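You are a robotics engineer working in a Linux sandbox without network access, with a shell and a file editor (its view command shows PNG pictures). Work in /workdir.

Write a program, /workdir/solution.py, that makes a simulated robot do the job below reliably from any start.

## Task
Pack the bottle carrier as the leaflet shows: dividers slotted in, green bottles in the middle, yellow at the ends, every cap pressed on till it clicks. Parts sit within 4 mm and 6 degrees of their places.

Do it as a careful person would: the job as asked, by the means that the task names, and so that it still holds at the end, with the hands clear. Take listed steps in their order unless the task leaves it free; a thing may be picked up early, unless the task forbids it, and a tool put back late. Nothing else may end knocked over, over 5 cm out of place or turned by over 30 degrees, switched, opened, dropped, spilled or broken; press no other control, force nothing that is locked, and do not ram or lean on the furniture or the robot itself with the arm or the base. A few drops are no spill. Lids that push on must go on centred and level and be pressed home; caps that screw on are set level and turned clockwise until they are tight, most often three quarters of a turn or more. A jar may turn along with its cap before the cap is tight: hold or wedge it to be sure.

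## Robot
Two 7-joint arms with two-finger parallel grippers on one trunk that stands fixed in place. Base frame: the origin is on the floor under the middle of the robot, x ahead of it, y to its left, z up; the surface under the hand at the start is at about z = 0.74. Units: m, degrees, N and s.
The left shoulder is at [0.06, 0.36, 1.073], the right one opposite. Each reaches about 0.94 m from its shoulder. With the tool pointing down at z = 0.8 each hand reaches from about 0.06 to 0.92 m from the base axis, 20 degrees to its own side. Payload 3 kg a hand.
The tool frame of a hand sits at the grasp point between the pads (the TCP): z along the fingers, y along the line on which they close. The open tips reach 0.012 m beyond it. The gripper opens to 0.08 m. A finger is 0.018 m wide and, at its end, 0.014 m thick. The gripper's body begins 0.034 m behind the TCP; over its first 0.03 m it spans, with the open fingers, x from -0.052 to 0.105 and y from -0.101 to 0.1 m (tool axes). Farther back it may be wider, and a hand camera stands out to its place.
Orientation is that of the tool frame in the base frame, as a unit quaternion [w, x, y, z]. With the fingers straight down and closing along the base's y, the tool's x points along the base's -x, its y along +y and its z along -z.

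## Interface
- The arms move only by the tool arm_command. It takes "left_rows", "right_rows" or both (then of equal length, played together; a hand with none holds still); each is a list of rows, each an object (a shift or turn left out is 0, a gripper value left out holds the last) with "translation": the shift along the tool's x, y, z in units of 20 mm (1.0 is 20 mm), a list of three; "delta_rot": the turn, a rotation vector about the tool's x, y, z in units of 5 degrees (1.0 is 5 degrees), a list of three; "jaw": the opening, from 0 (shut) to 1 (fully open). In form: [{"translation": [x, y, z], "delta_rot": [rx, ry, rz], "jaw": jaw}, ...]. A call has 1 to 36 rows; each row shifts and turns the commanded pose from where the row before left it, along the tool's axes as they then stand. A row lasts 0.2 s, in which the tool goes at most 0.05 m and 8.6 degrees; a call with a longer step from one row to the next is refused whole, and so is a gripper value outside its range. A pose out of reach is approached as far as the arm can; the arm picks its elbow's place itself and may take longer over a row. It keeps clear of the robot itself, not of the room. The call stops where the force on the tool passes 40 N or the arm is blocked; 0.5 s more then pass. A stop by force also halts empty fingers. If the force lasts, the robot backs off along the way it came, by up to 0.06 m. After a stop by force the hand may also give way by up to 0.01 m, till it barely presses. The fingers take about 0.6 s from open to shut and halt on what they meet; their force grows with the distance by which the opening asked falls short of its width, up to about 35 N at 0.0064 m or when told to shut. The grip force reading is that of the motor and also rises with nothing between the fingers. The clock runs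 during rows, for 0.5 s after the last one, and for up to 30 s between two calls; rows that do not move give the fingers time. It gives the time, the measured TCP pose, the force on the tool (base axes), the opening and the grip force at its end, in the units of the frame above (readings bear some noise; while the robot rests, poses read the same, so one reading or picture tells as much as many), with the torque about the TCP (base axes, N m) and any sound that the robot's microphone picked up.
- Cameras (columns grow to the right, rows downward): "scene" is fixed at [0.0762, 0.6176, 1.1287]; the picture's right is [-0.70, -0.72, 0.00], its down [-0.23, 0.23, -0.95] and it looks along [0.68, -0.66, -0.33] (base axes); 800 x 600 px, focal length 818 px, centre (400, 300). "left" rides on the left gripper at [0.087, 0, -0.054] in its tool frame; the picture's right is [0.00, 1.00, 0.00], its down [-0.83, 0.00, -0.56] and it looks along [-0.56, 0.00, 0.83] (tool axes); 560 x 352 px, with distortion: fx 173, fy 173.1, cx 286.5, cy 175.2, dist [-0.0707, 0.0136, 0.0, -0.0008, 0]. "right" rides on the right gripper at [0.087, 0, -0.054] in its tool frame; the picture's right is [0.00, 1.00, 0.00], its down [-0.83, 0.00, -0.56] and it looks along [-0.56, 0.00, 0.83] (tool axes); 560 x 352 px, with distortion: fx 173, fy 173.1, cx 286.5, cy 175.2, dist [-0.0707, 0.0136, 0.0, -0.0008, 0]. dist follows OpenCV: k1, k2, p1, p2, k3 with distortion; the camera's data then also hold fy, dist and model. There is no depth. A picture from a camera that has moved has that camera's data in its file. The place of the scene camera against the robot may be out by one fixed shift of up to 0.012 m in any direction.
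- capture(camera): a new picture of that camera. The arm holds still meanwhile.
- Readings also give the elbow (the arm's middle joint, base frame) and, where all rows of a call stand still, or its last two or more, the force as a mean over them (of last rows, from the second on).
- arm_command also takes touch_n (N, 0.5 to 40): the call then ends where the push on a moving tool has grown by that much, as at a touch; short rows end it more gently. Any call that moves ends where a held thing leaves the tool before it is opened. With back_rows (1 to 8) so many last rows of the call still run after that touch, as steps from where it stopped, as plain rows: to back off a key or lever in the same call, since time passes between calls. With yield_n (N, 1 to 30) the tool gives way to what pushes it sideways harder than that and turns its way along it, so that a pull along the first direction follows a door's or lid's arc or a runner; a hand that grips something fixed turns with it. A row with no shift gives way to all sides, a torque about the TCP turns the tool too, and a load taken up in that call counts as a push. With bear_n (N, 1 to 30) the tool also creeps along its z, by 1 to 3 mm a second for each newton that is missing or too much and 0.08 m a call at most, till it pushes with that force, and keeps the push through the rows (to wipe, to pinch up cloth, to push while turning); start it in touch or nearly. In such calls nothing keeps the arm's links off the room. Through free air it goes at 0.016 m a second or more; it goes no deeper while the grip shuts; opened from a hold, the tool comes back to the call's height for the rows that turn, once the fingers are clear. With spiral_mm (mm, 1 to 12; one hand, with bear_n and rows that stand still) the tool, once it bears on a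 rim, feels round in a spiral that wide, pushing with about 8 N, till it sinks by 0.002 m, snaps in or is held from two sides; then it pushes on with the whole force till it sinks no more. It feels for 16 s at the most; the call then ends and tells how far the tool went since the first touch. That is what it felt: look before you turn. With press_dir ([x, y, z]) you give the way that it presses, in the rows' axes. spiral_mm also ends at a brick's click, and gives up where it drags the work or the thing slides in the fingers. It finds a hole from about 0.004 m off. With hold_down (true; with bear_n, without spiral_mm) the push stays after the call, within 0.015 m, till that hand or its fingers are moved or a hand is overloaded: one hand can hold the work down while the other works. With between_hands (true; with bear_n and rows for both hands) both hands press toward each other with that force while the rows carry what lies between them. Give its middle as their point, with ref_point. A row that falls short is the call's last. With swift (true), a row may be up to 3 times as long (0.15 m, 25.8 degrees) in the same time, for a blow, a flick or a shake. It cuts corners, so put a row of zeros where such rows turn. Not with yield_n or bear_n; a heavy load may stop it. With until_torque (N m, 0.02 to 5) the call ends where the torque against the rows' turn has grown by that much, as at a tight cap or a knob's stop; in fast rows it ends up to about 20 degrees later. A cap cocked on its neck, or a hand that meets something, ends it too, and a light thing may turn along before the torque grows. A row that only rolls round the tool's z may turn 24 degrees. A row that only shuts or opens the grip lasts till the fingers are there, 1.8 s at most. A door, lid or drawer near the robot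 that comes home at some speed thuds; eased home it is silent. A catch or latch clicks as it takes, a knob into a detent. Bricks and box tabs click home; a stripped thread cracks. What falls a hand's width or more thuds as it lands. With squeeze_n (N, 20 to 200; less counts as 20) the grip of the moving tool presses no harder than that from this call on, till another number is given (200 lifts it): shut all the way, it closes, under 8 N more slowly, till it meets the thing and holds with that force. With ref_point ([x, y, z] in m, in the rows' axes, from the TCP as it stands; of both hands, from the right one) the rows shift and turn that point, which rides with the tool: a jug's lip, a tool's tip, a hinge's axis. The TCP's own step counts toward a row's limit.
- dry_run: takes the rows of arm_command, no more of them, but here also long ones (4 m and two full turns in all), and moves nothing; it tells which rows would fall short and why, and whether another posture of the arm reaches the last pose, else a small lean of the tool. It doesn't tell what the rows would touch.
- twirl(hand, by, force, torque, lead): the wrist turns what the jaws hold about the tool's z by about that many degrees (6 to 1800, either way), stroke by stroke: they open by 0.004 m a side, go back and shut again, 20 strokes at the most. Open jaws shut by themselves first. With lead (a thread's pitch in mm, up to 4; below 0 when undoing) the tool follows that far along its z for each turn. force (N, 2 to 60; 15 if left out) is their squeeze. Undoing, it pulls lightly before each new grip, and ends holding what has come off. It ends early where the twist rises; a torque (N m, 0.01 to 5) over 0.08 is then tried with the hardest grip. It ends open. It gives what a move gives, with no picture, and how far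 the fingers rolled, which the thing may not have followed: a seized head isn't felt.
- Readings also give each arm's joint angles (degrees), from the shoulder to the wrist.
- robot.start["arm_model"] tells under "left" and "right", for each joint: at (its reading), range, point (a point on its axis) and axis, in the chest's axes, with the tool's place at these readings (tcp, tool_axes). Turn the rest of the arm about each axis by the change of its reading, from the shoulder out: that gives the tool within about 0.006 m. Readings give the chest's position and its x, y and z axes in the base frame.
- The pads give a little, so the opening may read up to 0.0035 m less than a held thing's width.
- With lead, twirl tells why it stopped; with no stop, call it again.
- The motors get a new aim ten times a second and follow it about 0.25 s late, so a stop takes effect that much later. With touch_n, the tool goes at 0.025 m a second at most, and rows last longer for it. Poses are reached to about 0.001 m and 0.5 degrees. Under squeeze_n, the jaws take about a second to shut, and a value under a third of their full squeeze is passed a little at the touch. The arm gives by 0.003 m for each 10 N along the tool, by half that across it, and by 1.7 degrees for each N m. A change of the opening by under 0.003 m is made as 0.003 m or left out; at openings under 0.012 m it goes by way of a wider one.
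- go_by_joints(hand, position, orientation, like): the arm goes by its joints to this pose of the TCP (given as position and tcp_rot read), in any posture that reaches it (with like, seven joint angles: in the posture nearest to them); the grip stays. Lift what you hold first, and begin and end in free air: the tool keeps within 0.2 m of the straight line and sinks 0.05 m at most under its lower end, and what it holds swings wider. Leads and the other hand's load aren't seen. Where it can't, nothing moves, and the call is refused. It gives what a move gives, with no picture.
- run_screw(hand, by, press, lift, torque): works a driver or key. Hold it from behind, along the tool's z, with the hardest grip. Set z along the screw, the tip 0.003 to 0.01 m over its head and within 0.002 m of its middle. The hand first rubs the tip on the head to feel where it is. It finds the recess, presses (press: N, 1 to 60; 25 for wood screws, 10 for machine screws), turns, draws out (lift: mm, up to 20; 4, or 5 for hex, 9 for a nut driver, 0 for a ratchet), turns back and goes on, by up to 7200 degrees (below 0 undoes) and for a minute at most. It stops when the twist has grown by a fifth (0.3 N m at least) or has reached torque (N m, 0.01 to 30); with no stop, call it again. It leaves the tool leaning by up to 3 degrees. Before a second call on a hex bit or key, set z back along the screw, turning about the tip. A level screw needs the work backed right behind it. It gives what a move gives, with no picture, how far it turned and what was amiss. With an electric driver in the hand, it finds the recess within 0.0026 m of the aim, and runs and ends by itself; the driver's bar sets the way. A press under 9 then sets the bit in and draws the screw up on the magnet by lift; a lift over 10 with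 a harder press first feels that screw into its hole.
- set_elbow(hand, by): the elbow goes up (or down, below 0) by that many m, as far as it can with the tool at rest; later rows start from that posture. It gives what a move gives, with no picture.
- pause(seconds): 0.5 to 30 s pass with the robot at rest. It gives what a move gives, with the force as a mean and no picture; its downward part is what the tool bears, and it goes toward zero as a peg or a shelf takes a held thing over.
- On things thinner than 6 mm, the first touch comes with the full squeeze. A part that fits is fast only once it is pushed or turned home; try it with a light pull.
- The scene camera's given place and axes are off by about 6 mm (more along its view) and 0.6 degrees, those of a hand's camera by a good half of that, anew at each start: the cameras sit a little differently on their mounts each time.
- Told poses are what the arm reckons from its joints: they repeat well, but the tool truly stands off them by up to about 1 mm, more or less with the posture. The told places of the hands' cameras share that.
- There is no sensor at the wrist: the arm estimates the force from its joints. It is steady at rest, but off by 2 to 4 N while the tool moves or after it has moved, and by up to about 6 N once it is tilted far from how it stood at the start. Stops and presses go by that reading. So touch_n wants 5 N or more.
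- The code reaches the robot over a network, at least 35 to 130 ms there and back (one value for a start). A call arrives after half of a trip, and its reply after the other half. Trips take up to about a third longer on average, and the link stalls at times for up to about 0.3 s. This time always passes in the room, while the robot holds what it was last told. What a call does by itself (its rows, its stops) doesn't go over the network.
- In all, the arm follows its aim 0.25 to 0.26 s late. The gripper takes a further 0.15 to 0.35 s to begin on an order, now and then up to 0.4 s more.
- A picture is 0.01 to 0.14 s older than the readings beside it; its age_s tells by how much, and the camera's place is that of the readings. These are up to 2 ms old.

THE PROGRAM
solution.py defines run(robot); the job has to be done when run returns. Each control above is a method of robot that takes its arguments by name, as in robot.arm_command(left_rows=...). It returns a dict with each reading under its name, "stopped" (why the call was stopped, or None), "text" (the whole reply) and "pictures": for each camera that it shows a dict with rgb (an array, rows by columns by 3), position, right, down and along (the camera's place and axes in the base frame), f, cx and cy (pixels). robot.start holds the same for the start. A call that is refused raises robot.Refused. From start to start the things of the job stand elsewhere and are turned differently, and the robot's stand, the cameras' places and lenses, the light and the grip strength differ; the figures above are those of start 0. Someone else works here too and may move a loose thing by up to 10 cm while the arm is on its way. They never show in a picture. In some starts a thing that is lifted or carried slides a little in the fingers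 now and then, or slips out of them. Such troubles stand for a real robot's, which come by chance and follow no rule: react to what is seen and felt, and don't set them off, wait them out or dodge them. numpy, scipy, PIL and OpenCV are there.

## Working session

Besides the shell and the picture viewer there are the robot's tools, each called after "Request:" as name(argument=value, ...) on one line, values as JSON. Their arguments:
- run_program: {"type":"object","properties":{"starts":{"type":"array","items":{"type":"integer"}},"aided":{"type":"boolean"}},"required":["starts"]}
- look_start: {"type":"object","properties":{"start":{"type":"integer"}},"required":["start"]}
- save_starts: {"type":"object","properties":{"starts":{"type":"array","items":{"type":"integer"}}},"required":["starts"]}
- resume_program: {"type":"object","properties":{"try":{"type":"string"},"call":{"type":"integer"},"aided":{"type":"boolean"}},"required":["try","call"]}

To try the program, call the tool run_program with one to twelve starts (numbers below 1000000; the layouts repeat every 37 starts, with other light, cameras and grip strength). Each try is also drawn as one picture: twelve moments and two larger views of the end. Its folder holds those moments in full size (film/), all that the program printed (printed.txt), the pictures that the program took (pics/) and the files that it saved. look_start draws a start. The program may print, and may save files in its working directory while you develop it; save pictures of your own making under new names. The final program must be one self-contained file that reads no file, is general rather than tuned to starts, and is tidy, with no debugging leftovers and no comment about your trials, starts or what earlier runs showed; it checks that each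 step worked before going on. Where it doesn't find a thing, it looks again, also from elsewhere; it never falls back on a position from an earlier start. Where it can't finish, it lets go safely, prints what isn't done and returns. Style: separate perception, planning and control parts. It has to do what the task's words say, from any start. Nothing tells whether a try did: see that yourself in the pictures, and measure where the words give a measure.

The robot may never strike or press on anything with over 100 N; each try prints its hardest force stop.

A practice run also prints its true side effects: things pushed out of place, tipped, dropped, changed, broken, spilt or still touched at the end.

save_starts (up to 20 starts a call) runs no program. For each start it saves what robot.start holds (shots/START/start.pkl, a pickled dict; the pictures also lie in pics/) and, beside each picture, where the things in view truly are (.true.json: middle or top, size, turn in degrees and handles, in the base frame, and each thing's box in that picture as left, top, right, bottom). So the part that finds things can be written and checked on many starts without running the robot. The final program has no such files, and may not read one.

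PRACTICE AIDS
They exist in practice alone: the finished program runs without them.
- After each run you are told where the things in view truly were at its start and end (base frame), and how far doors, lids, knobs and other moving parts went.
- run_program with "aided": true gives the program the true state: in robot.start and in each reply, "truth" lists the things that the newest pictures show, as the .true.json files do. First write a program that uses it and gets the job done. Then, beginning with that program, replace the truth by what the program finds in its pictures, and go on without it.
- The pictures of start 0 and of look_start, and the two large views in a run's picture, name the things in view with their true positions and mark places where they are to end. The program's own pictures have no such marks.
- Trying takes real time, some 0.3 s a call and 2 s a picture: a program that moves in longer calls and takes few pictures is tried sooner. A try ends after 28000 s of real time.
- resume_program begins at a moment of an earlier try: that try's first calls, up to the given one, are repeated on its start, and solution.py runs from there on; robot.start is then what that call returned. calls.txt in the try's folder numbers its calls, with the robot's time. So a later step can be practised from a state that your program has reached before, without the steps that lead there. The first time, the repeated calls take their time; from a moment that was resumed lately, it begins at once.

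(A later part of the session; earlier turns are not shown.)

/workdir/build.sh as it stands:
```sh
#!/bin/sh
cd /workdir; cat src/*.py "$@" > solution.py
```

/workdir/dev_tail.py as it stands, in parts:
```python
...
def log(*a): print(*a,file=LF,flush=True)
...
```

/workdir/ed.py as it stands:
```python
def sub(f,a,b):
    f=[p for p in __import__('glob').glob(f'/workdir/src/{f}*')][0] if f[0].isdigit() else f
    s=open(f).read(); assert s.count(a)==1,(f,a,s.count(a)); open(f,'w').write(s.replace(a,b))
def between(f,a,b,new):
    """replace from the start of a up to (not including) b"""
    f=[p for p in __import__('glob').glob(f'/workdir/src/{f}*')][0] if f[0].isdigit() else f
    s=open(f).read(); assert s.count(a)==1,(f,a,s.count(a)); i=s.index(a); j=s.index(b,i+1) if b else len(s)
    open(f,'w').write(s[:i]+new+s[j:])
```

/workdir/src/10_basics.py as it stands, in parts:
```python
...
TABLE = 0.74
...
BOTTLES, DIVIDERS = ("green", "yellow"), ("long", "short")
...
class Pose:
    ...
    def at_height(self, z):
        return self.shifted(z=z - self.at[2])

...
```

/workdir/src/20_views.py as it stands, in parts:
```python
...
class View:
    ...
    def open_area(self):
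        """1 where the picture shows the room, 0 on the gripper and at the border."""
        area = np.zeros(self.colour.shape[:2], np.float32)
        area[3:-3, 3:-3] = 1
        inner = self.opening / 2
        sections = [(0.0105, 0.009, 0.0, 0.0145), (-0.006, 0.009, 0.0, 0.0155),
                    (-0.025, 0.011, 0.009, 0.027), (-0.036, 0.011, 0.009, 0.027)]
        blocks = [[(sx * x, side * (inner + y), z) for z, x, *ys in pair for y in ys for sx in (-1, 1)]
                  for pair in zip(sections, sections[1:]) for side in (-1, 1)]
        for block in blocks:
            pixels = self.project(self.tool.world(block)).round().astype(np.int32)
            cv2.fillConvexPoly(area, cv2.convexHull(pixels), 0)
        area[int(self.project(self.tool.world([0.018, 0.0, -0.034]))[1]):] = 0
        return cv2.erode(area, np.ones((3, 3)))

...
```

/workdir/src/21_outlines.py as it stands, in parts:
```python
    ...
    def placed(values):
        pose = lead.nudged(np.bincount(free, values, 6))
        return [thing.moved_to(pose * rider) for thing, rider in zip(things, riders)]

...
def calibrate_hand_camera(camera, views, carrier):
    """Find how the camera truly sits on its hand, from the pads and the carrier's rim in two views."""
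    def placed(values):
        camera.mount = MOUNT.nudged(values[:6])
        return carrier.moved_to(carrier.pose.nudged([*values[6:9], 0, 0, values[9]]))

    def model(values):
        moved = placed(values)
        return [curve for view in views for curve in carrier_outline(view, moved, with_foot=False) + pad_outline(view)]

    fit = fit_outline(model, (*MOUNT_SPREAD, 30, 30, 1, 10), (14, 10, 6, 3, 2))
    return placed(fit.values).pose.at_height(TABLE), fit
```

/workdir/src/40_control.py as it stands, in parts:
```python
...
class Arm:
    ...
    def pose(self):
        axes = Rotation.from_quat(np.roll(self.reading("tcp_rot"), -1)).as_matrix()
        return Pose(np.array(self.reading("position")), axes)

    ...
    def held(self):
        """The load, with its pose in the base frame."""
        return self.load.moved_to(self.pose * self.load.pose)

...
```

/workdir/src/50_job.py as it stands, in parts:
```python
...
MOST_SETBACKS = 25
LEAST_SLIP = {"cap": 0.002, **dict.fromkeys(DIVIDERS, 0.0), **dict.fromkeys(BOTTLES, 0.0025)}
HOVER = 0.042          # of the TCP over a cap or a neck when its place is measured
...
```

```bash
cd /workdir && for s in 0 3 5 7; do echo "== $s"; grep -c "heard: snap" runs/019_start$s/log.txt; grep -E "^(!!|insert|slide|park|clear_away|survey)|push|None|False|thud" runs/019_start$s/log.txt | cut -c1-150 | awk '{printf "%s | ", $0} /^(insert|slide|park)/{printf "\n"}' | sed 's/    //g' | cut -c1-900; echo; done
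```

```text
== 0
8
survey [call 12] | slide [call 30] slide(1.7,[-120.   20.0.],['cap[587.5  13.5]']) carrier[691.3  -0.4] | 
clear_away [call 30] ['cap[587.5  13.5]'] ['carrier[571.3  19.6]'] | park [call 38] left ['carrier[571.3  19.6]', 'carrier[691.3  -0.4]'] | 
push 7.0 left -0.1 side [ 0.6 -0.4] | slide [call 44] slide(0.7,[-120.   20.0.],[]) carrier[691.3  -0.4] | 
slide [call 52] slide(2.3,[-130.-3.4   -0. ],[]) rack[837.7 -23.6] | 
insert [call 69] right seat:long[0. 0.] | 
push 7.0 left -0.2 side [0.1 0.9] | insert [call 87] right seat:short[0. 0.] | 
push 7.0 left 0.6 side [0.6 1. ] | insert [call 106] left seat:short[ 0. 52.] | 
push 7.0 left -0.1 side [0.3 0.3] | slide [call 116] slide(1.3,[100.2.6   0. ],[]) rack[709.  -27.1] | 
insert [call 133] right seat:short[  0. -52.] | 
push 7.0 left 0.6 side [1.1 0.1] | slide [call 146] slide(1.3,[ 85.  -22.2   0. ],['cap[ 661.3 -139.8]']) carrier[570.3  21.9] | 
clear_away [call 146] ['cap[ 661.3 -139.8]'] ['carrier[655.3  -0.4]'] | locate cap False sup 0.00 n 0 weak 0.00 v [0. 0.]  | !! call 151 look 40 in take: the cap is not where it was | survey [call 151] | slide [call 170] slide(0.3,[ 84.5 -21.8   0. ],[]) carrier[570.8  21.5] | 
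insert [call 185] right seat:green[ 26. -26.] | 
push 7.0 left 0.2 side [0.4 0.1] | insert [call 198] left seat:green[-26.  26.] | 
push 7.0 left -0.4 side [ 0.  -0.4] | insert [call 210] left seat:green[26. 26.] | 
push 7.0 left -0.1 side [ 1.  -0.5] | insert [call 223] right seat:green[-26. -26.] | 
push 7.0 left 0.1 side [0.9 0.5] | insert [call 235] right seat:yellow[ 26. -78.] | 
push 7.0 left 0.2 side [ 0.3 -0.9] | insert [call 248] left seat:yellow[26. 78.] | 
push 7.0 left -0.1 side [-0.3  0.3] | insert [call 261] right seat:yellow[-26. -78.] | 
carrier_in sup 1.00 n 10 weak 1.00 v [-0.8  0.2  0.6] None | push 7.0 left 0.0 side [ 0.8 -0.4] | insert [call 279] left seat:yellow[-26.  78.] | 
carrier_in sup 1.00 n 3 weak 1.00 v [ 0.7 -1.5 -0.5] None | push 7.0 left 0.1 side [ 0.7 -0.3] | push 7.0 left 1.3 side [0.2 0.5] | push 30.0 left 0.3 side [3.  1.7] | push 7.0 left 1.6 side [0.2 0.1] | push 30.0 left 0.1 side [ 1.2 -0.1] | push 7.0 left 1.4 side [0.  0.5] | push 30.0 left 0.3 side [2.  1.6] | push 7.0 left 1.2 side [ 0.3 -0.1] | push 30.0 left 0.4 side [ 1.  -1.4] | push 7.0 left 16.1 side [ 0.5 -0.2] | push 7.0 left 1.4 side [0.2 0.8] | push 30.0 left 0.4 side [3.1 2.1] | push 7.0 left 1.5 side [-0.   0.1] | push 30.0 left 0.4 side [ 0.7 -0.6] | push 7.0 left 15.5 side [ 0.8 -0.1] | push 7.0 left 1.4 side [0.5 0.1] | push 30.0 left 0.0 side [ 0.8 -0.3] | push 7.0 left 16.0 side [0.2 0.6] | push 7.0 left 1.0 side [0.6 0.4] | push 30.0 left -0.1 side [1.5 0.8] | 

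== 3
8
survey [call 12] | slide [call 30] slide(0.5,[-80.  20.   0.],[]) carrier[641.7  -0.2] | 
slide [call 39] slide(3.3,[-89.9  -4.   -0. ],['green[773.5 117.8]']) rack[795.7  -2. ] | 
clear_away [call 39] ['green[773.5 117.8]'] ['rack[705.8  -6.1]'] | park [call 44] left ['rack[705.8  -6.1]', 'carrier[641.7  -0.2]'] | 
push 7.0 left 0.2 side [1.  0.2] | slide [call 50] slide(1.3,[-89.9  -4.   -0. ],[]) rack[795.7  -2. ] | 
insert [call 67] right seat:long[0. 0.] | 
push 7.0 left -0.6 side [0.4 1.3] | insert [call 85] left seat:short[0. 0.] | 
push 7.0 left 0.6 side [-0.   0.1] | insert [call 104] left seat:short[ 0. 52.] | 
push 7.0 left -0.2 side [-0.   0.2] | slide [call 117] slide(0.6,[69.9  3.1  0. ],[]) rack[705.8  -5.5] | 
insert [call 134] right seat:short[  0. -52.] | 
push 7.0 left -0.1 side [-0.   0.7] | slide [call 144] slide(0.3,[ 61.4 -20.4   0. ],[]) carrier[562.3  20.2] | 
insert [call 158] left seat:green[-26.  26.] | 
push 7.0 left -0.1 side [ 0.1 -0. ] | insert [call 171] right seat:green[ 26. -26.] | 
push 7.0 left 0.0 side [0.5 0.5] | insert [call 184] left seat:green[26. 26.] | 
push 7.0 left 0.1 side [ 1.1 -0.5] | insert [call 197] right seat:green[-26. -26.] | 
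push 7.0 left -0.2 side [0.1 1. ] | insert [call 209] right seat:yellow[ 26. -78.] | 
push 7.0 left -0.3 side [ 0.  -0.5] | insert [call 222] left seat:yellow[-26.  78.] | 
push 7.0 left -0.0 side [-0.5  0.1] | insert [call 234] left seat:yellow[26. 78.] | 
push 7.0 left -0.0 side [0.8 0.5] | insert [call 247] right seat:yellow[-26. -78.] | 
carrier_in sup 0.67 n 2 weak 1.00 v [2.  0.4 0.5] None | push 7.0 left 0.0 side [0.9 0.9] | push 7.0 left 15.5 side [ 0.2 -0.2] | push 7.0 left 1.1 side [ 0.1 -0.4] | push 30.0 left 0.3 side [ 3.  -0.9] | push 7.0 left 16.1 side [0.5 0.6] | push 7.0 left 1.6 side [0.5 0.4] | push 30.0 left 0.4 side [2.5 1.8] | push 7.0 left 1.3 side [0.1 0.1] | push 30.0 left 0.1 side [2.2 1.4] | push 7.0 left 16.5 side [ 0.6 -0.3] | push 7.0 left 1.2 side [ 0.7 -0.5] | push 30.0 left 0.3 side [ 1.3 -0. ] | push 7.0 left 1.2 side [-0.3 -0.1] | push 30.0 left 0.0 side [ 3.4 -2.6] | push 7.0 left 1.8 side [-0.1  0.5] | push 30.0 left 0.6 side [1.5 0.9] | push 7.0 left 1.7 side [0.2 0.2] | push 30.0 left 0.3 side [ 1.1 -0.8] | push 7.0 left 1.4 side [0.3 0.3] | push 30.0 left 0.1 side [1.3 0.5] | 

== 5
8
survey [call 12] | slide [call 30] slide(2.6,[-100.   20.0.],['cap[480.   29.7]', 'cap[528.8 105.2]']) carrier[641.5  -0.6] | 
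clear_away [call 30] ['cap[480.   29.7]', 'cap[528.8 105.2]'] ['carrier[541.5  19.4]'] | park [call 38] left ['carrier[541.5  19.4]', 'carrier[641.5  -0.6]'] | 
push 7.0 left -0.1 side [-0.1 -0.2] | slide [call 44] slide(1.6,[-100.   20.0.],['cap[528.8 105.2]']) carrier[641.5  -0.6] | 
clear_away [call 44] ['cap[528.8 105.2]'] ['carrier[541.5  19.4]'] | park [call 51] left ['carrier[541.5  19.4]', 'carrier[641.5  -0.6]'] | 
push 7.0 left -0.1 side [0.5 1.3] | slide [call 57] slide(0.6,[-100.   20.0.],[]) carrier[641.5  -0.6] | 
slide [call 65] slide(4.0,[-140.-0.1   -0. ],['yellow[796.3 117.4]']) rack[816.3  -1.5] | 
clear_away [call 65] ['yellow[796.3 117.4]'] ['rack[676.3  -1.6]'] | park [call 70] left ['rack[676.3  -1.6]', 'carrier[641.5  -0.6]'] | 
push 7.0 left 0.0 side [ 0.7 -1. ] | slide [call 76] slide(1.9,[-100.-0.1   -0. ],[]) rack[816.3  -1.5] | 
insert [call 92] left seat:long[0. 0.] | 
push 7.0 left -0.6 side [ 0.9 -0.7] | insert [call 110] left seat:short[0. 0.] | 
push 7.0 left 0.4 side [-0.1 -0.4] | insert [call 131] left seat:short[ 0. 52.] | 
push 7.0 left 0.1 side [ 1.1 -0.6] | slide [call 143] slide(0.6,[70.   0.1  0. ],[]) rack[717.   -1.2] | 
insert [call 160] left seat:short[  0. -52.] | 
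push 7.0 left 1.7 side [ 0.6 -0.9] | slide [call 173] slide(0.3,[ 84.1 -17.3   0. ],[]) carrier[539.4  16.7] | 
insert [call 188] right seat:green[-26. -26.] | 
push 7.0 left -0.1 side [ 0.2 -0.5] | insert [call 201] left seat:green[26. 26.] | 
push 7.0 left 0.1 side [ 0.8 -0. ] | insert [call 214] left seat:green[-26.  26.] | 
push 7.0 left 0.1 side [ 0.4 -1. ] | insert [call 228] right seat:green[ 26. -26.] | 
push 7.0 left -0.2 side [0.2 0.7] | insert [call 240] right seat:yellow[-26. -78.] | 
push 7.0 left 0.2 side [-0.6  0.1] | insert [call 253] left seat:yellow[26. 78.] | 
push 7.0 left -0.1 side [0.2 0. ] | insert [call 266] right seat:yellow[ 26. -78.] | 
push 7.0 left 0.3 side [ 0.6 -0.1] | insert [call 279] left seat:yellow[-26.  78.] | 
carrier_in sup 0.67 n 2 weak 1.00 v [ 1.1 -1.1 -0.2] None | push 7.0 left -0.1 side [ 0.2 -0.4] | locate cap False sup 0.00 n 0 weak 0.00 v [0. 0.]  | !! call 296 look 65 in take: the cap is not where it was | survey [call 296] | push 7.0 left 1.5 side [ 0.4 -0.3] | push 30.0 left 0.2 side [1.3 0.7] | push 7.0 left 1.3 side [ 0.4 -0.3] | push 30.0 left 0.2 side [ 1.1 -1. ] | push 7.0 left 1.4 side [ 0.5 -0.1] | push 30.0 left 0.3 side [1.3 0.3] | push 7.0 left 1.3 side [ 0.4 -0. ] | push 30.0 left 0.2 side [ 1.4 -0.7] | push 7.0 left 15.9 side [ 0.5 -0. ] | push 7.0 left 1.4 side [0.5 0.3] | push 30.0 left 0.2 side [1.  0.5] | push 7.0 left 1.3 side [0.1 0.1] | push 30.0 left 0.1 side [ 1.  -0.6] | push 7.0 left 1.5 side [ 0.8 -0.3] | push 30.0 left 0.4 side [ 2.  -0.9] | push 7.0 left 16.4 side [0.4 0.1] | push 7.0 left 1.4 side [ 0.1 -0.4] | push 30.0 left 0.3 side [0.7 0.4] | 

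== 7
8
survey [call 12] | slide [call 30] slide(1.6,[-100.  -20.0.],['cap[519.9  49.5]']) carrier[641.6  -0.5] | 
clear_away [call 30] ['cap[519.9  49.5]'] ['carrier[541.6 -20.5]'] | park [call 38] left ['carrier[541.6 -20.5]', 'carrier[641.6  -0.5]'] | 
push 7.0 left -0.2 side [-0.2 -0.2] | slide [call 44] slide(0.6,[-100.  -20.0.],[]) carrier[641.6  -0.5] | 
slide [call 53] slide(3.4,[-98.8  15.5  -0. ],['yellow[ 740.2 -117. ]']) rack[800.6  -9.9] | 
clear_away [call 53] ['yellow[ 740.2 -117. ]'] ['rack[701.8   5.6]'] | park [call 58] right ['rack[701.8   5.6]', 'carrier[641.6  -0.5]'] | 
push 7.0 left 0.0 side [1.5 0.2] | slide [call 64] slide(1.4,[-79.   12.4  -0. ],[]) rack[800.6  -9.9] | 
insert [call 80] right seat:long[0. 0.] | 
push 7.0 left -1.4 side [0.4 0.1] | insert [call 100] right seat:short[0. 0.] | 
push 7.0 left 0.7 side [-0.9  0.4] | insert [call 118] left seat:short[ 0. 52.] | 
push 7.0 left 0.7 side [ 0.5 -0.1] | slide [call 128] slide(0.5,[49.4 -7.7  0. ],[]) rack[721.8   2.6] | 
insert [call 146] right seat:short[  0. -52.] | 
push 7.0 left -0.2 side [0.  0.9] | slide [call 156] slide(0.3,[84.5 18.9  0. ],[]) carrier[539.2 -19.4] | 
insert [call 170] right seat:green[-26. -26.] | 
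push 7.0 left 3.0 side [0.7 0.4] | insert [call 182] right seat:green[ 26. -26.] | 
push 7.0 left -0.2 side [0.6 1. ] | insert [call 195] left seat:green[26. 26.] | 
push 7.0 left 0.2 side [ 0.9 -0.2] | insert [call 207] left seat:green[-26.  26.] | 
push 7.0 left -0.2 side [0.8 0.1] | insert [call 220] right seat:yellow[-26. -78.] | 
push 7.0 left 0.0 side [ 0.7 -0.1] | insert [call 233] left seat:yellow[-26.  78.] | 
push 7.0 left 3.2 side [0.6 0.8] | push 14.0 left 3.2 side [0.5 0.8] | insert [call 246] left seat:yellow[26. 78.] | 
push 7.0 left 0.0 side [ 0.6 -0.5] | insert [call 259] right seat:yellow[ 26. -78.] | 
push 7.0 left 0.2 side [0.7 0.7] | push 7.0 left 1.1 side [0.4 0.7] | push 30.0 left 0.0 side [3.5 1.6] | push 7.0 left 16.6 side [ 0.7 -0.3] | push 7.0 left 1.6 side [ 0.3 -0.4] | push 30.0 left 0.5 side [ 2.4 -1. ] | push 7.0 left 1.6 side [0.5 0.3] | push 30.0 left 0.3 side [2.6 1.9] | push 7.0 left 1.7 side [ 0.2 -0.2] | push 30.0 left 0.4 side [ 1.4 -0.4] | push 7.0 left 15.4 side [0.4 0.1] | push 7.0 left 1.2 side [ 0.2 -0.7] | push 30.0 left 0.1 side [2.9 1.3] | push 7.0 left 15.9 side [0.3 0.3] | push 7.0 left 1.2 side [ 0.1 -0.2] | push 30.0 left -0.0 side [2.1 1.4] | push 7.0 left 1.5 side [0.2 0.1] | push 30.0 left 0.3 side [ 2.5 -1. ] | push 7.0 left 16.2 side [ 0.3 -0.8] | push 7.0 left 1.4 side [ 0.5 -0.7] | push 30.0 left 0.4 side [ 1.3 -1. ] | 
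```

```bash
cd /workdir && grep -h -E "measure_from_aside|held\[[0-3]\]" runs/019_start*/log.txt | cut -c1-200 | head -60; grep -B8 -A6 '^!!' runs/019_start5/log.txt | cut -c1-220
```

```text
  look 23 call 72 right [571.3  18.3 901.7] yaw 90 held[0] true-believed [ 1.7 -0.6  0.3] tilt 0 (0.2)
    measure_from_aside change(tool) [ 2.2  0.1 -0. ] turn [ 0.1 -0.  -0. ] true-est [0.8 0.5 0.7] dyaw 0.2
  look 27 call 90 right [589.4  19.2 901.6] yaw -0 held[3] true-believed [-0.1 -0.4 -0.6] tilt 0 (0.2)
    measure_from_aside change(tool) [-0.1 -0.1 -0.9] turn [0.5 0.  0. ] true-est [ 0.8 -0.4 -0.3] dyaw -0.0
  look 31 call 109 left [552.   73.7 902.3] yaw -0 held[2] true-believed [ 0.6  0.4 -0.1] tilt 0 (0.1)
    measure_from_aside change(tool) [0.4 0.2 0.1] turn [ 0.4  0.  -0. ] true-est [-0.4  0.2  0.2] dyaw 0.3
  look 37 call 136 right [589.4 -30.5 901.2] yaw -0 held[1] true-believed [ 0.2 -0.5  0.1] tilt 0 (0.2)
    measure_from_aside change(tool) [ 1.3 -0.2 -1. ] turn [ 0.3  0.  -0. ] true-est [ 0.9 -0.3 -0.1] dyaw 0.1
  look 22 call 70 right [559.5  19.1 900.8] yaw 90 held[0] true-believed [0.2 0.6 0. ] tilt 0 (0.2)
    measure_from_aside change(tool) [0.6 0.1 0.6] turn [-0.8  0.   0. ] true-est [0.5 0.8 0.6] dyaw -0.5
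  look 26 call 88 left [542.3  19.9 899.4] yaw -0 held[3] true-believed [-1.3  0.5 -0.5] tilt 0 (0.2)
    measure_from_aside change(tool) [ 2.  -0.1 -1.3] turn [ 0.4  0.  -0. ] true-est [ 3.1  0.5 -0.8] dyaw -0.5
  look 30 call 107 left [542.5  73.2 901.4] yaw -1 held[2] true-believed [-0.3  0.4  0.3] tilt 0 (0.2)
    measure_from_aside change(tool) [-0.7  0.2  0.2] turn [-0.3 -0.  -0. ] true-est [-0.2  0.2  0.8] dyaw -0.2
  look 36 call 137 right [543.3 -31.3 900.2] yaw -0 held[1] true-believed [-0.6  0.5 -0.3] tilt 0 (0.1)
    measure_from_aside change(tool) [-0.5 -0.2  0. ] turn [0.3 0.  0. ] true-est [-0.   0.7  0.3] dyaw 0.3
  look 28 call 95 left [540.2  38.3 901.9] yaw -89 held[0] true-believed [ 1.1  0.5 -0.4] tilt 0 (0.2)
    measure_from_aside change(tool) [1.7 0.  0.5] turn [-0.6  0.  -0. ] true-est [0.5 0.1 0.9] dyaw 0.3
  look 32 call 113 left [522.9  19.3 900.6] yaw 0 held[3] true-believed [-0.6  0.8  0.2] tilt 0 (0.1)
    measure_from_aside change(tool) [-0.1  0.1 -0.4] turn [-0.5 -0.   0. ] true-est [ 0.7  0.6 -0.6] dyaw -0.3
  look 36 call 134 left [522.8  69.2 900. ] yaw 0 held[2] true-believed [-0.2  0.9 -0.1] tilt 1 (0.4)
    measure_from_aside change(tool) [ 0.4 -0.  -0.6] turn [ 0.6  0.  -0. ] true-est [ 0.3  1.  -0.5] dyaw -0.3
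  look 42 call 163 left [522.3 -35.7 901.7] yaw 0 held[1] true-believed [-0.2  0.8  0. ] tilt 0 (0.3)
    measure_from_aside change(tool) [ 0.6  0.1 -1.1] turn [ 1.4  0.  -0. ] true-est [ 0.   0.7 -1.1] dyaw -0.2
  look 25 call 83 right [541.1 -54.3 902.9] yaw 90 held[0] true-believed [-0.  -0.1 -0.3] tilt 0 (0.2)
    measure_from_aside change(tool) [ 1.  -0.4  0.9] turn [-0.3  0.   0. ] true-est [-0.3  1.2  1.2] dyaw -0.3
  look 29 call 103 right [522.9 -20.8 902. ] yaw 0 held[3] true-believed [ 1.   0.7 -0.4] tilt 0 (0.1)
    measure_from_aside change(tool) [ 0.5  0.  -0.8] turn [-0.2 -0.  -0. ] true-est [-0.4  0.7 -0.4] dyaw -0.2
  look 33 call 121 left [520.8  31.6 900.7] yaw 0 held[2] true-believed [-0.5  1.3  0.2] tilt 0 (0.2)
    measure_from_aside change(tool) [ 0.2  0.  -0.7] turn [ 0.3  0.  -0. ] true-est [ 0.6  1.3 -0.9] dyaw -0.3
  look 39 call 149 right [519.9 -72.  901.5] yaw 0 held[1] true-believed [ 0.5 -0.1  0.2] tilt 0 (0.3)
    measure_from_aside change(tool) [ 0.1 -0.  -0.2] turn [-0.1 -0.   0. ] true-est [-0.4 -0.1 -0.3] dyaw -0.5
    call 289 t=618.0 left {'touch_n': 7.0} at [595.3  77.1 880.6] F [ 0.  -0.9  0. ] w 0.0204 ["stopped in row 18 (left hand): touch 
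    push 7.0 left -0.1 side [ 0.2 -0.4]
take [call 291] opt(0.0,-1,yaw 45,lean 0) cap[ 461.1 -373.1]
  look 64 call 294 right [ 461.8 -373.8  925.1] yaw 45
      moved [6] refill bottle [ 663.  140. 1013.]->[595.  78. 813.] tilt 0 yaw -11.0
    locate cap True sup 1.00 n 18 weak 1.00 v [ 0.9 -0.2] 
  look 65 call 296 right [ 462.3 -373.9  805.2] yaw 45
    locate cap False sup 0.00 n 0 weak 0.00 v [0. 0.] 
!! call 296 look 65 in take: the cap is not where it was
survey [call 296]
  look 66 call 300 left [ 680.5   30.3 1019.9] yaw 0
  look 67 call 302 left [ 740.5  200.1 1029.7] yaw -0
  look 68 call 304 left [ 700.7  400.1 1030.5] yaw -0
  look 69 call 306 left [ 420.9  329.6 1049.7] yaw -0
  look 70 call 309 right [ 680.1  -29.9 1019.8] yaw -0
```

```bash
cd /workdir && cat > a1.py <<'E'
import re,sys,glob
for f in sorted(glob.glob(sys.argv[1]+'/log.txt')):
    cur=None
    for l in open(f):
        if l.startswith('put_cap_on'): cur=[l.split()[3][0]]
        elif not l.startswith(' '): cur=None
        elif cur is not None:
            if 'look' in l and 'call' in l:
                m=re.search(r'yaw (\S+)( held.*true-believed (\[.*?\]))?',l); cur+=[f'yaw {m[1]:>4} tb {m[3]}']
            elif 'measure_held' in l:
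                m=re.search(r'sup (\S+).*change\(tool\) (\[.*?\]) turn (\[.*?\])',l); cur+=[f'mh {m[1]} {m[2]} {m[3]}' if m else 'mh None']
            elif 'locate_neck' in l:
                m=re.search(r' n (\d+).*true-est (\[.*?\])',l); cur+=[f'neck {m[1]} {m[2]}' if m else 'neck ?']
            elif 'push 7' in l:
                m=re.search(r'left (\S+) side (\[.*?\])',l); print(f[5:-8],*cur,'MISS' if float(m[1])>8 else 'ok',m[2]); cur=cur[:1]+['  retry']
E
python a1.py 'runs/019_*'
```

```text
019_start0 r yaw   45 tb None mh 0.85 [-1.   0.   0.3] [0. 0. 0.] neck 15 [ 0.8 -0.2 -0.5] ok [0.2 0.5]
019_start0 l yaw  -45 tb [-0.3  0.6 -0.2] mh 0.85 [-1.1 -0.1  0.1] [-0.   0.3 -0. ] neck 16 [ 0.5  0.4 -0.5] ok [0.2 0.1]
019_start0 r yaw   45 tb None mh 0.89 [-0.4  0.1 -0.2] [ 0. -0. -0.] neck 12 [ 0.9  0.  -0.5] ok [0.  0.5]
019_start0 l yaw  -45 tb [ 0.1  0.1 -0.9] mh 0.87 [-0.2 -0.1 -0.2] [0.  0.3 0. ] neck 14 [ 0.2  0.1 -0.5] ok [ 0.3 -0.1]
019_start0 r yaw   45 tb None mh 0.77 [-1.3  0.1  0.3] [0.  0.2 0. ] neck 16 [ 0.4 -0.7 -0.5] MISS [ 0.5 -0.2]
019_start0 r   retry yaw   45 tb None mh 0.81 [-1.3  0.1  0.3] [ 0.   0.1 -0. ] neck 16 [ 0.2 -0.5 -0.5] ok [0.2 0.8]
019_start0 l yaw  -45 tb [ 0.3 -0.  -0.2] mh 0.89 [-0.5 -0.2 -0. ] [ 0.   0.5 -0. ] neck 17 [-0.1  0.4 -0.5] ok [-0.   0.1]
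019_start0 l yaw  -45 tb [-0.7  0.6  0.4] mh 0.89 [-0.8  0.  -0.1] [0.  0.3 0. ] neck 17 [-0.2  1.  -0.5] MISS [ 0.8 -0.1]
019_start0 l   retry yaw  -45 tb [-0.  -0.1 -0.1] mh 0.85 [-0.6  0.  -0.2] [0.  0.5 0. ] neck 17 [-0.2  0.9 -0.5] ok [0.5 0.1]
019_start0 r yaw   45 tb None mh 0.85 [-0.5 -0.1 -0.3] [0.  0.3 0. ] neck 17 [-0.1 -0.2 -0.5] MISS [0.2 0.6]
019_start0 r   retry yaw   44 tb None mh 0.91 [-0.5 -0.  -0.3] [-0.   0.3 -0. ] neck 17 [-0.  -0.1 -0.5] ok [0.6 0.4]
019_start3 l yaw  -47 tb [-1.2  0.2 -0.4] mh 0.85 [-1.5  0.1  0.4] [0.  0.1 0. ] neck 17 [ 0.7 -0.1 -0.5] MISS [ 0.2 -0.2]
019_start3 l   retry yaw  -46 tb [-1.4  0.   0. ] mh 0.81 [-1.5  0.2  0.5] [ 0.   0.5 -0. ] neck 15 [ 0.7 -0.3 -0.5] ok [ 0.1 -0.4]
019_start3 r yaw   43 tb None mh 0.85 [-0.6  0.   0.1] [-0.  1.  0.] neck 14 [ 0.7 -0.3 -0.5] MISS [0.5 0.6]
019_start3 r   retry yaw   43 tb None mh 0.85 [-0.7  0.   0.1] [-0.   0.9  0. ] neck 13 [ 0.4  0.1 -0.5] ok [0.5 0.4]
019_start3 r yaw   44 tb None mh 0.85 [-0.1 -0.1 -0.6] [-0.   0.8  0. ] neck 9 [ 0.3  0.6 -0.5] ok [0.1 0.1]
019_start3 l yaw  -46 tb [-0.5  0.1  0.4] mh 0.89 [-1.5  0.2  0.7] [-0.  -0.1  0. ] neck 17 [ 0.1  0.6 -0.5] MISS [ 0.6 -0.3]
019_start3 l   retry yaw  -46 tb [-0.9  0.6  0.4] mh 0.89 [-1.6  0.1  0.7] [-0.  -0.1  0. ] neck 16 [-0.1  0.7 -0.5] ok [ 0.7 -0.5]
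019_start3 l yaw  -46 tb [-0.8  0.7 -0.4] mh 0.87 [-0.7  0.1  0.3] [0.  0.4 0. ] neck 17 [ 0.1 -0.3 -0.5] ok [-0.3 -0.1]
019_start3 r yaw   44 tb None mh 0.83 [-1.5  0.   0.3] [ 0.   0.6 -0. ] neck 17 [ 0.6  0.  -0.5] ok [-0.1  0.5]
019_start3 l yaw  -46 tb [-0.6  0.5 -0.2] mh 0.79 [-1.3  0.2  0.9] [0.  0.1 0. ] neck 17 [ 0.7  0.2 -0.5] ok [0.2 0.2]
019_start3 r yaw   44 tb None mh 0.83 [-0.1 -0.1 -0.3] [-0.   0.6  0. ] neck 16 [-0.1  0.1 -0.5] ok [0.3 0.3]
019_start5 r yaw   45 tb None mh 0.91 [-0.5 -0.2 -0.3] [ 0.   0.2 -0. ] neck 11 [ 0.4  0.3 -0.5] ok [ 0.4 -0.3]
019_start5 l yaw  -45 tb [-0.5  1.2 -0.2] mh 0.87 [-1.   0.1  0.2] [0.  0.5 0. ] neck 17 [ 1.1  0.3 -0.5] ok [ 0.4 -0.3]
019_start5 r yaw  135 tb None mh 0.91 [-0.3 -0.  -0.2] [-0.   0.2  0. ] neck 17 [-0.2  0.3 -0.5] ok [ 0.5 -0.1]
019_start5 l yaw  -45 tb [-0.5  0.6 -0.5] mh 0.85 [-0.5  0.1  0.1] [-0.   0.4  0. ] neck 14 [ 0.3  0.9 -0.5] ok [ 0.4 -0. ]
019_start5 r yaw   46 tb None mh 0.91 [-1.  -0.1 -0.1] [-0.   0.1 -0. ] neck 17 [ 0.3  0.3 -0.5] MISS [ 0.5 -0. ]
019_start5 r   retry yaw   45 tb None mh 0.96 [-0.8 -0.  -0.1] [-0.   0.4 -0. ] neck 17 [-0.1  0.1 -0.5] ok [0.5 0.3]
019_start5 l yaw  -45 tb [-0.3  0.7 -0.2] mh 0.70 [-0.9 -0.   0.2] [-0.   0.1 -0. ] neck 17 [ 0.6  0.7 -0.5] ok [0.1 0.1]
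019_start5 l yaw  -45 tb [ 0.7  0.7 -0.5] mh 0.94 [0.  0.  0.2] [-0.   0.3  0. ] neck 17 [ 0.9  0.5 -0.5] ok [ 0.8 -0.3]
019_start5 r yaw   45 tb None mh 0.85 [-1.4  0.   0.1] [-0.   0.1  0. ] neck 17 [ 0.4 -0.4 -0.5] MISS [0.4 0.1]
019_start5 r   retry yaw   46 tb None mh 0.85 [-1.4  0.1  0.1] [-0.   0.1  0. ] neck 17 [ 0.4 -0.5 -0.5] ok [ 0.1 -0.4]
019_start7 r yaw   46 tb None mh 0.89 [-0.   0.  -0.6] [ 0.   0.8 -0. ] neck 10 [ 0.4  1.  -0.5] ok [0.4 0.7]
019_start7 l yaw  -45 tb [-1.1  0.6  0.1] mh 0.83 [-1.   0.2 -0.1] [-0.  -0.1  0. ] neck 16 [ 0.5  0.9 -0.5] MISS [ 0.7 -0.3]
019_start7 l   retry yaw  -45 tb [-1.   1.2 -0.2] mh 0.79 [-1.  -0.1 -0.3] [ 0.  -0.5 -0. ] neck 17 [ 0.4  1.  -0.5] ok [ 0.3 -0.4]
019_start7 r yaw   45 tb None mh 0.83 [-0.7  0.1  0.1] [-0.   0.5 -0. ] neck 9 [-0.4  1.2 -0.5] ok [0.5 0.3]
019_start7 l yaw -135 tb [ 0.4 -0.   0.3] mh 0.83 [-1.2  0.   0.7] [ 0.  -0.4  0. ] neck 17 [-0.   1.1 -0.5] ok [ 0.2 -0.2]
019_start7 r yaw   46 tb None mh 0.87 [-0.4  0.  -0.5] [-0.   0.6  0. ] neck 17 [ 0.3  0.3 -0.5] MISS [0.4 0.1]
019_start7 r   retry yaw   45 tb None mh 0.83 [-0.3  0.1 -0.5] [-0.   0.6  0. ] neck 17 [-0.7  0.4 -0.5] ok [ 0.2 -0.7]
019_start7 r yaw   45 tb None mh 0.85 [-0.9  0.1 -0. ] [-0.   0.4 -0. ] neck 17 [ 0.1 -0.1 -0.5] MISS [0.3 0.3]
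019_start7 r   retry yaw   45 tb None mh 0.87 [-0.9  0.  -0. ] [-0.   0.5 -0. ] neck 15 [ 0.1  0.  -0.5] ok [ 0.1 -0.2]
019_start7 l yaw  -45 tb [-0.2  1.6 -0.3] mh 0.72 [-0.9  0.  -0.1] [ 0.  -0.9 -0. ] neck 17 [ 0.6  1.2 -0.5] ok [0.2 0.1]
019_start7 l yaw  -45 tb [-0.4  1.1  0.5] mh 0.91 [-0.5 -0.   0.1] [ 0.   0.3 -0. ] neck 17 [ 0.6  0.5 -0.5] MISS [ 0.3 -0.8]
019_start7 l   retry yaw  -44 tb [-0.   1.2 -0.3] mh 0.87 [-0.8 -0.   0.4] [-0.  -0.2 -0. ] neck 17 [ 0.8  0.7 -0.5] ok [ 0.5 -0.7]
```

View /workdir/start0/pics/000_scene.png

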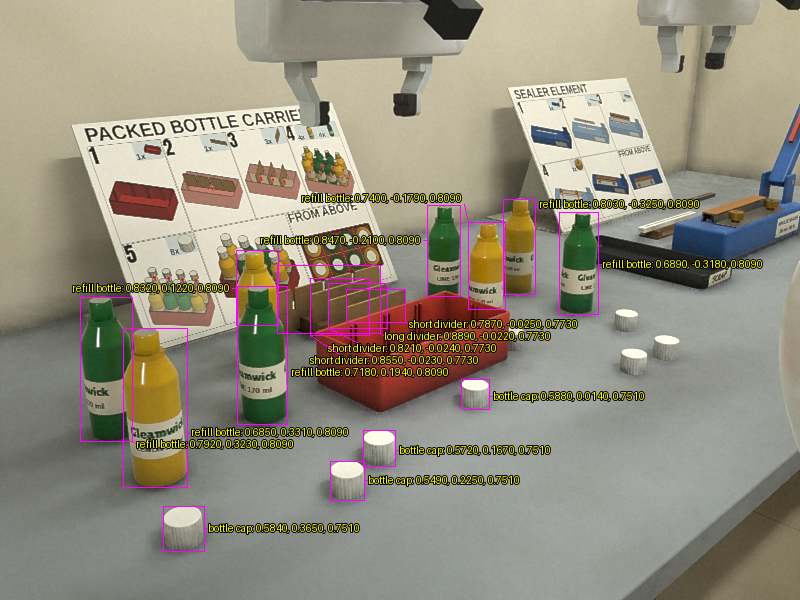

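```bash
cd /workdir && python - <<'E'
from ed import *
sub('50','LEAST_SLIP = {"cap": 0.002, **dict.fromkeys(DIVIDERS, 0.0), **dict.fromkeys(BOTTLES, 0.0025)}','LEAST_SLIP = {**dict.fromkeys(("cap", *DIVIDERS), 0.0), **dict.fromkeys(BOTTLES, 0.0025)}')
sub('21','''    return placed(fit.values).pose.at_height(TABLE), fit''','''    return placed(fit.values).pose.at_height(TABLE), fit''')
sub('20','self.opening / 2\n','self.opening / 2\n')
E
./build.sh dev_tail.py; grep -B7 -A3 '^!!' runs/019_start0/log.txt | cut -c1-200; grep -A3 "insert \[call 170\]" runs/019_start7/log.txt | cut -c1-200; grep -B6 -A4 "insert \[call 233\]" runs/019_start7/log.txt | cut -c1-200
```

```text
clear_away [call 146] ['cap[ 661.3 -139.8]'] ['carrier[655.3  -0.4]']
take [call 146] opt(0.7,-1,yaw 105,lean 10) cap[ 661.3 -139.8]
  look 39 call 149 right [ 660.2 -139.6  925.5] yaw 105
      moved [1] short divider [571. -31. 880.]->[572. -30. 772.] tilt 0 yaw 180.0
    locate cap True sup 1.00 n 18 weak 1.00 v [ 0.8 -0.6] 
  look 40 call 151 right [ 661.6 -141.3  804.3] yaw 105
    locate cap False sup 0.00 n 0 weak 0.00 v [0. 0.] 
!! call 151 look 40 in take: the cap is not where it was
survey [call 151]
  look 41 call 155 left [ 680.5   29.5 1019.9] yaw -0
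  look 42 call 157 left [ 739.4  199.9 1030.3] yaw -0
insert [call 170] right seat:green[-26. -26.]
  look 44 call 172 right [ 597.7  -26.2 1042.4] yaw 90 held[9] true-believed [-0.7  0.5 -0.7] tilt 0 (0.3)
    carrier_in sup 1.00 n 38 weak 1.00 v [ 0.1  0.  -0.2] [624.1  -1. ] -0.1
    measure_held green sup 0.28 n 15 weak 0.00 v [ 3.2  0.  -2.4  2.4] change(tool) [ 0.9  0.2 -3.2] turn [0.  0.4 0. ] true-est [-0.3  1.1 -2.5] dyaw -4.2
    push 7.0 left 0.0 side [ 0.7 -0.1]
take [call 227] opt(0.0,1,yaw -60,lean 0) yellow[686.5 274. ]
  look 53 call 230 left [685.8 273.3 925.2] yaw -60
      moved [8] refill bottle [596. -78. 976.]->[598. -78. 813.] tilt 0 yaw 124.0
    locate yellow True sup 0.94 n 33 weak 1.00 v [ 0.5 -0.7] true-est [-0.1  1.7 -0.5] dyaw -81.0
    grip yellow w 0.0202 at [686.  273.7 877.1] F 32.1
insert [call 233] left seat:yellow[-26.  78.]
  look 54 call 235 left [ 598.2   78.5 1043.2] yaw -76 held[6] true-believed [1.6 1.3 0.6] tilt 0 (0.4)
    carrier_in sup 1.00 n 39 weak 1.00 v [-2.3 -7.6  0.1] [622.4  -8. ] -0.3
    measure_held yellow sup 0.81 n 43 weak 0.33 v [ 1.   0.2  2.3 -1.5] change(tool) [-1.   0.2 -2.3] turn [ 0.  -1.5  0. ] true-est [ 0.9  0.9 -2.9] dyaw -21.2
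    call 238 t=536.4 left {'touch_n': 7.0} at [597.8  69.3 882. ] F [0.8 1.9 1.8] w 0.0202 ["stopped in row 18 (left hand): touch 
```

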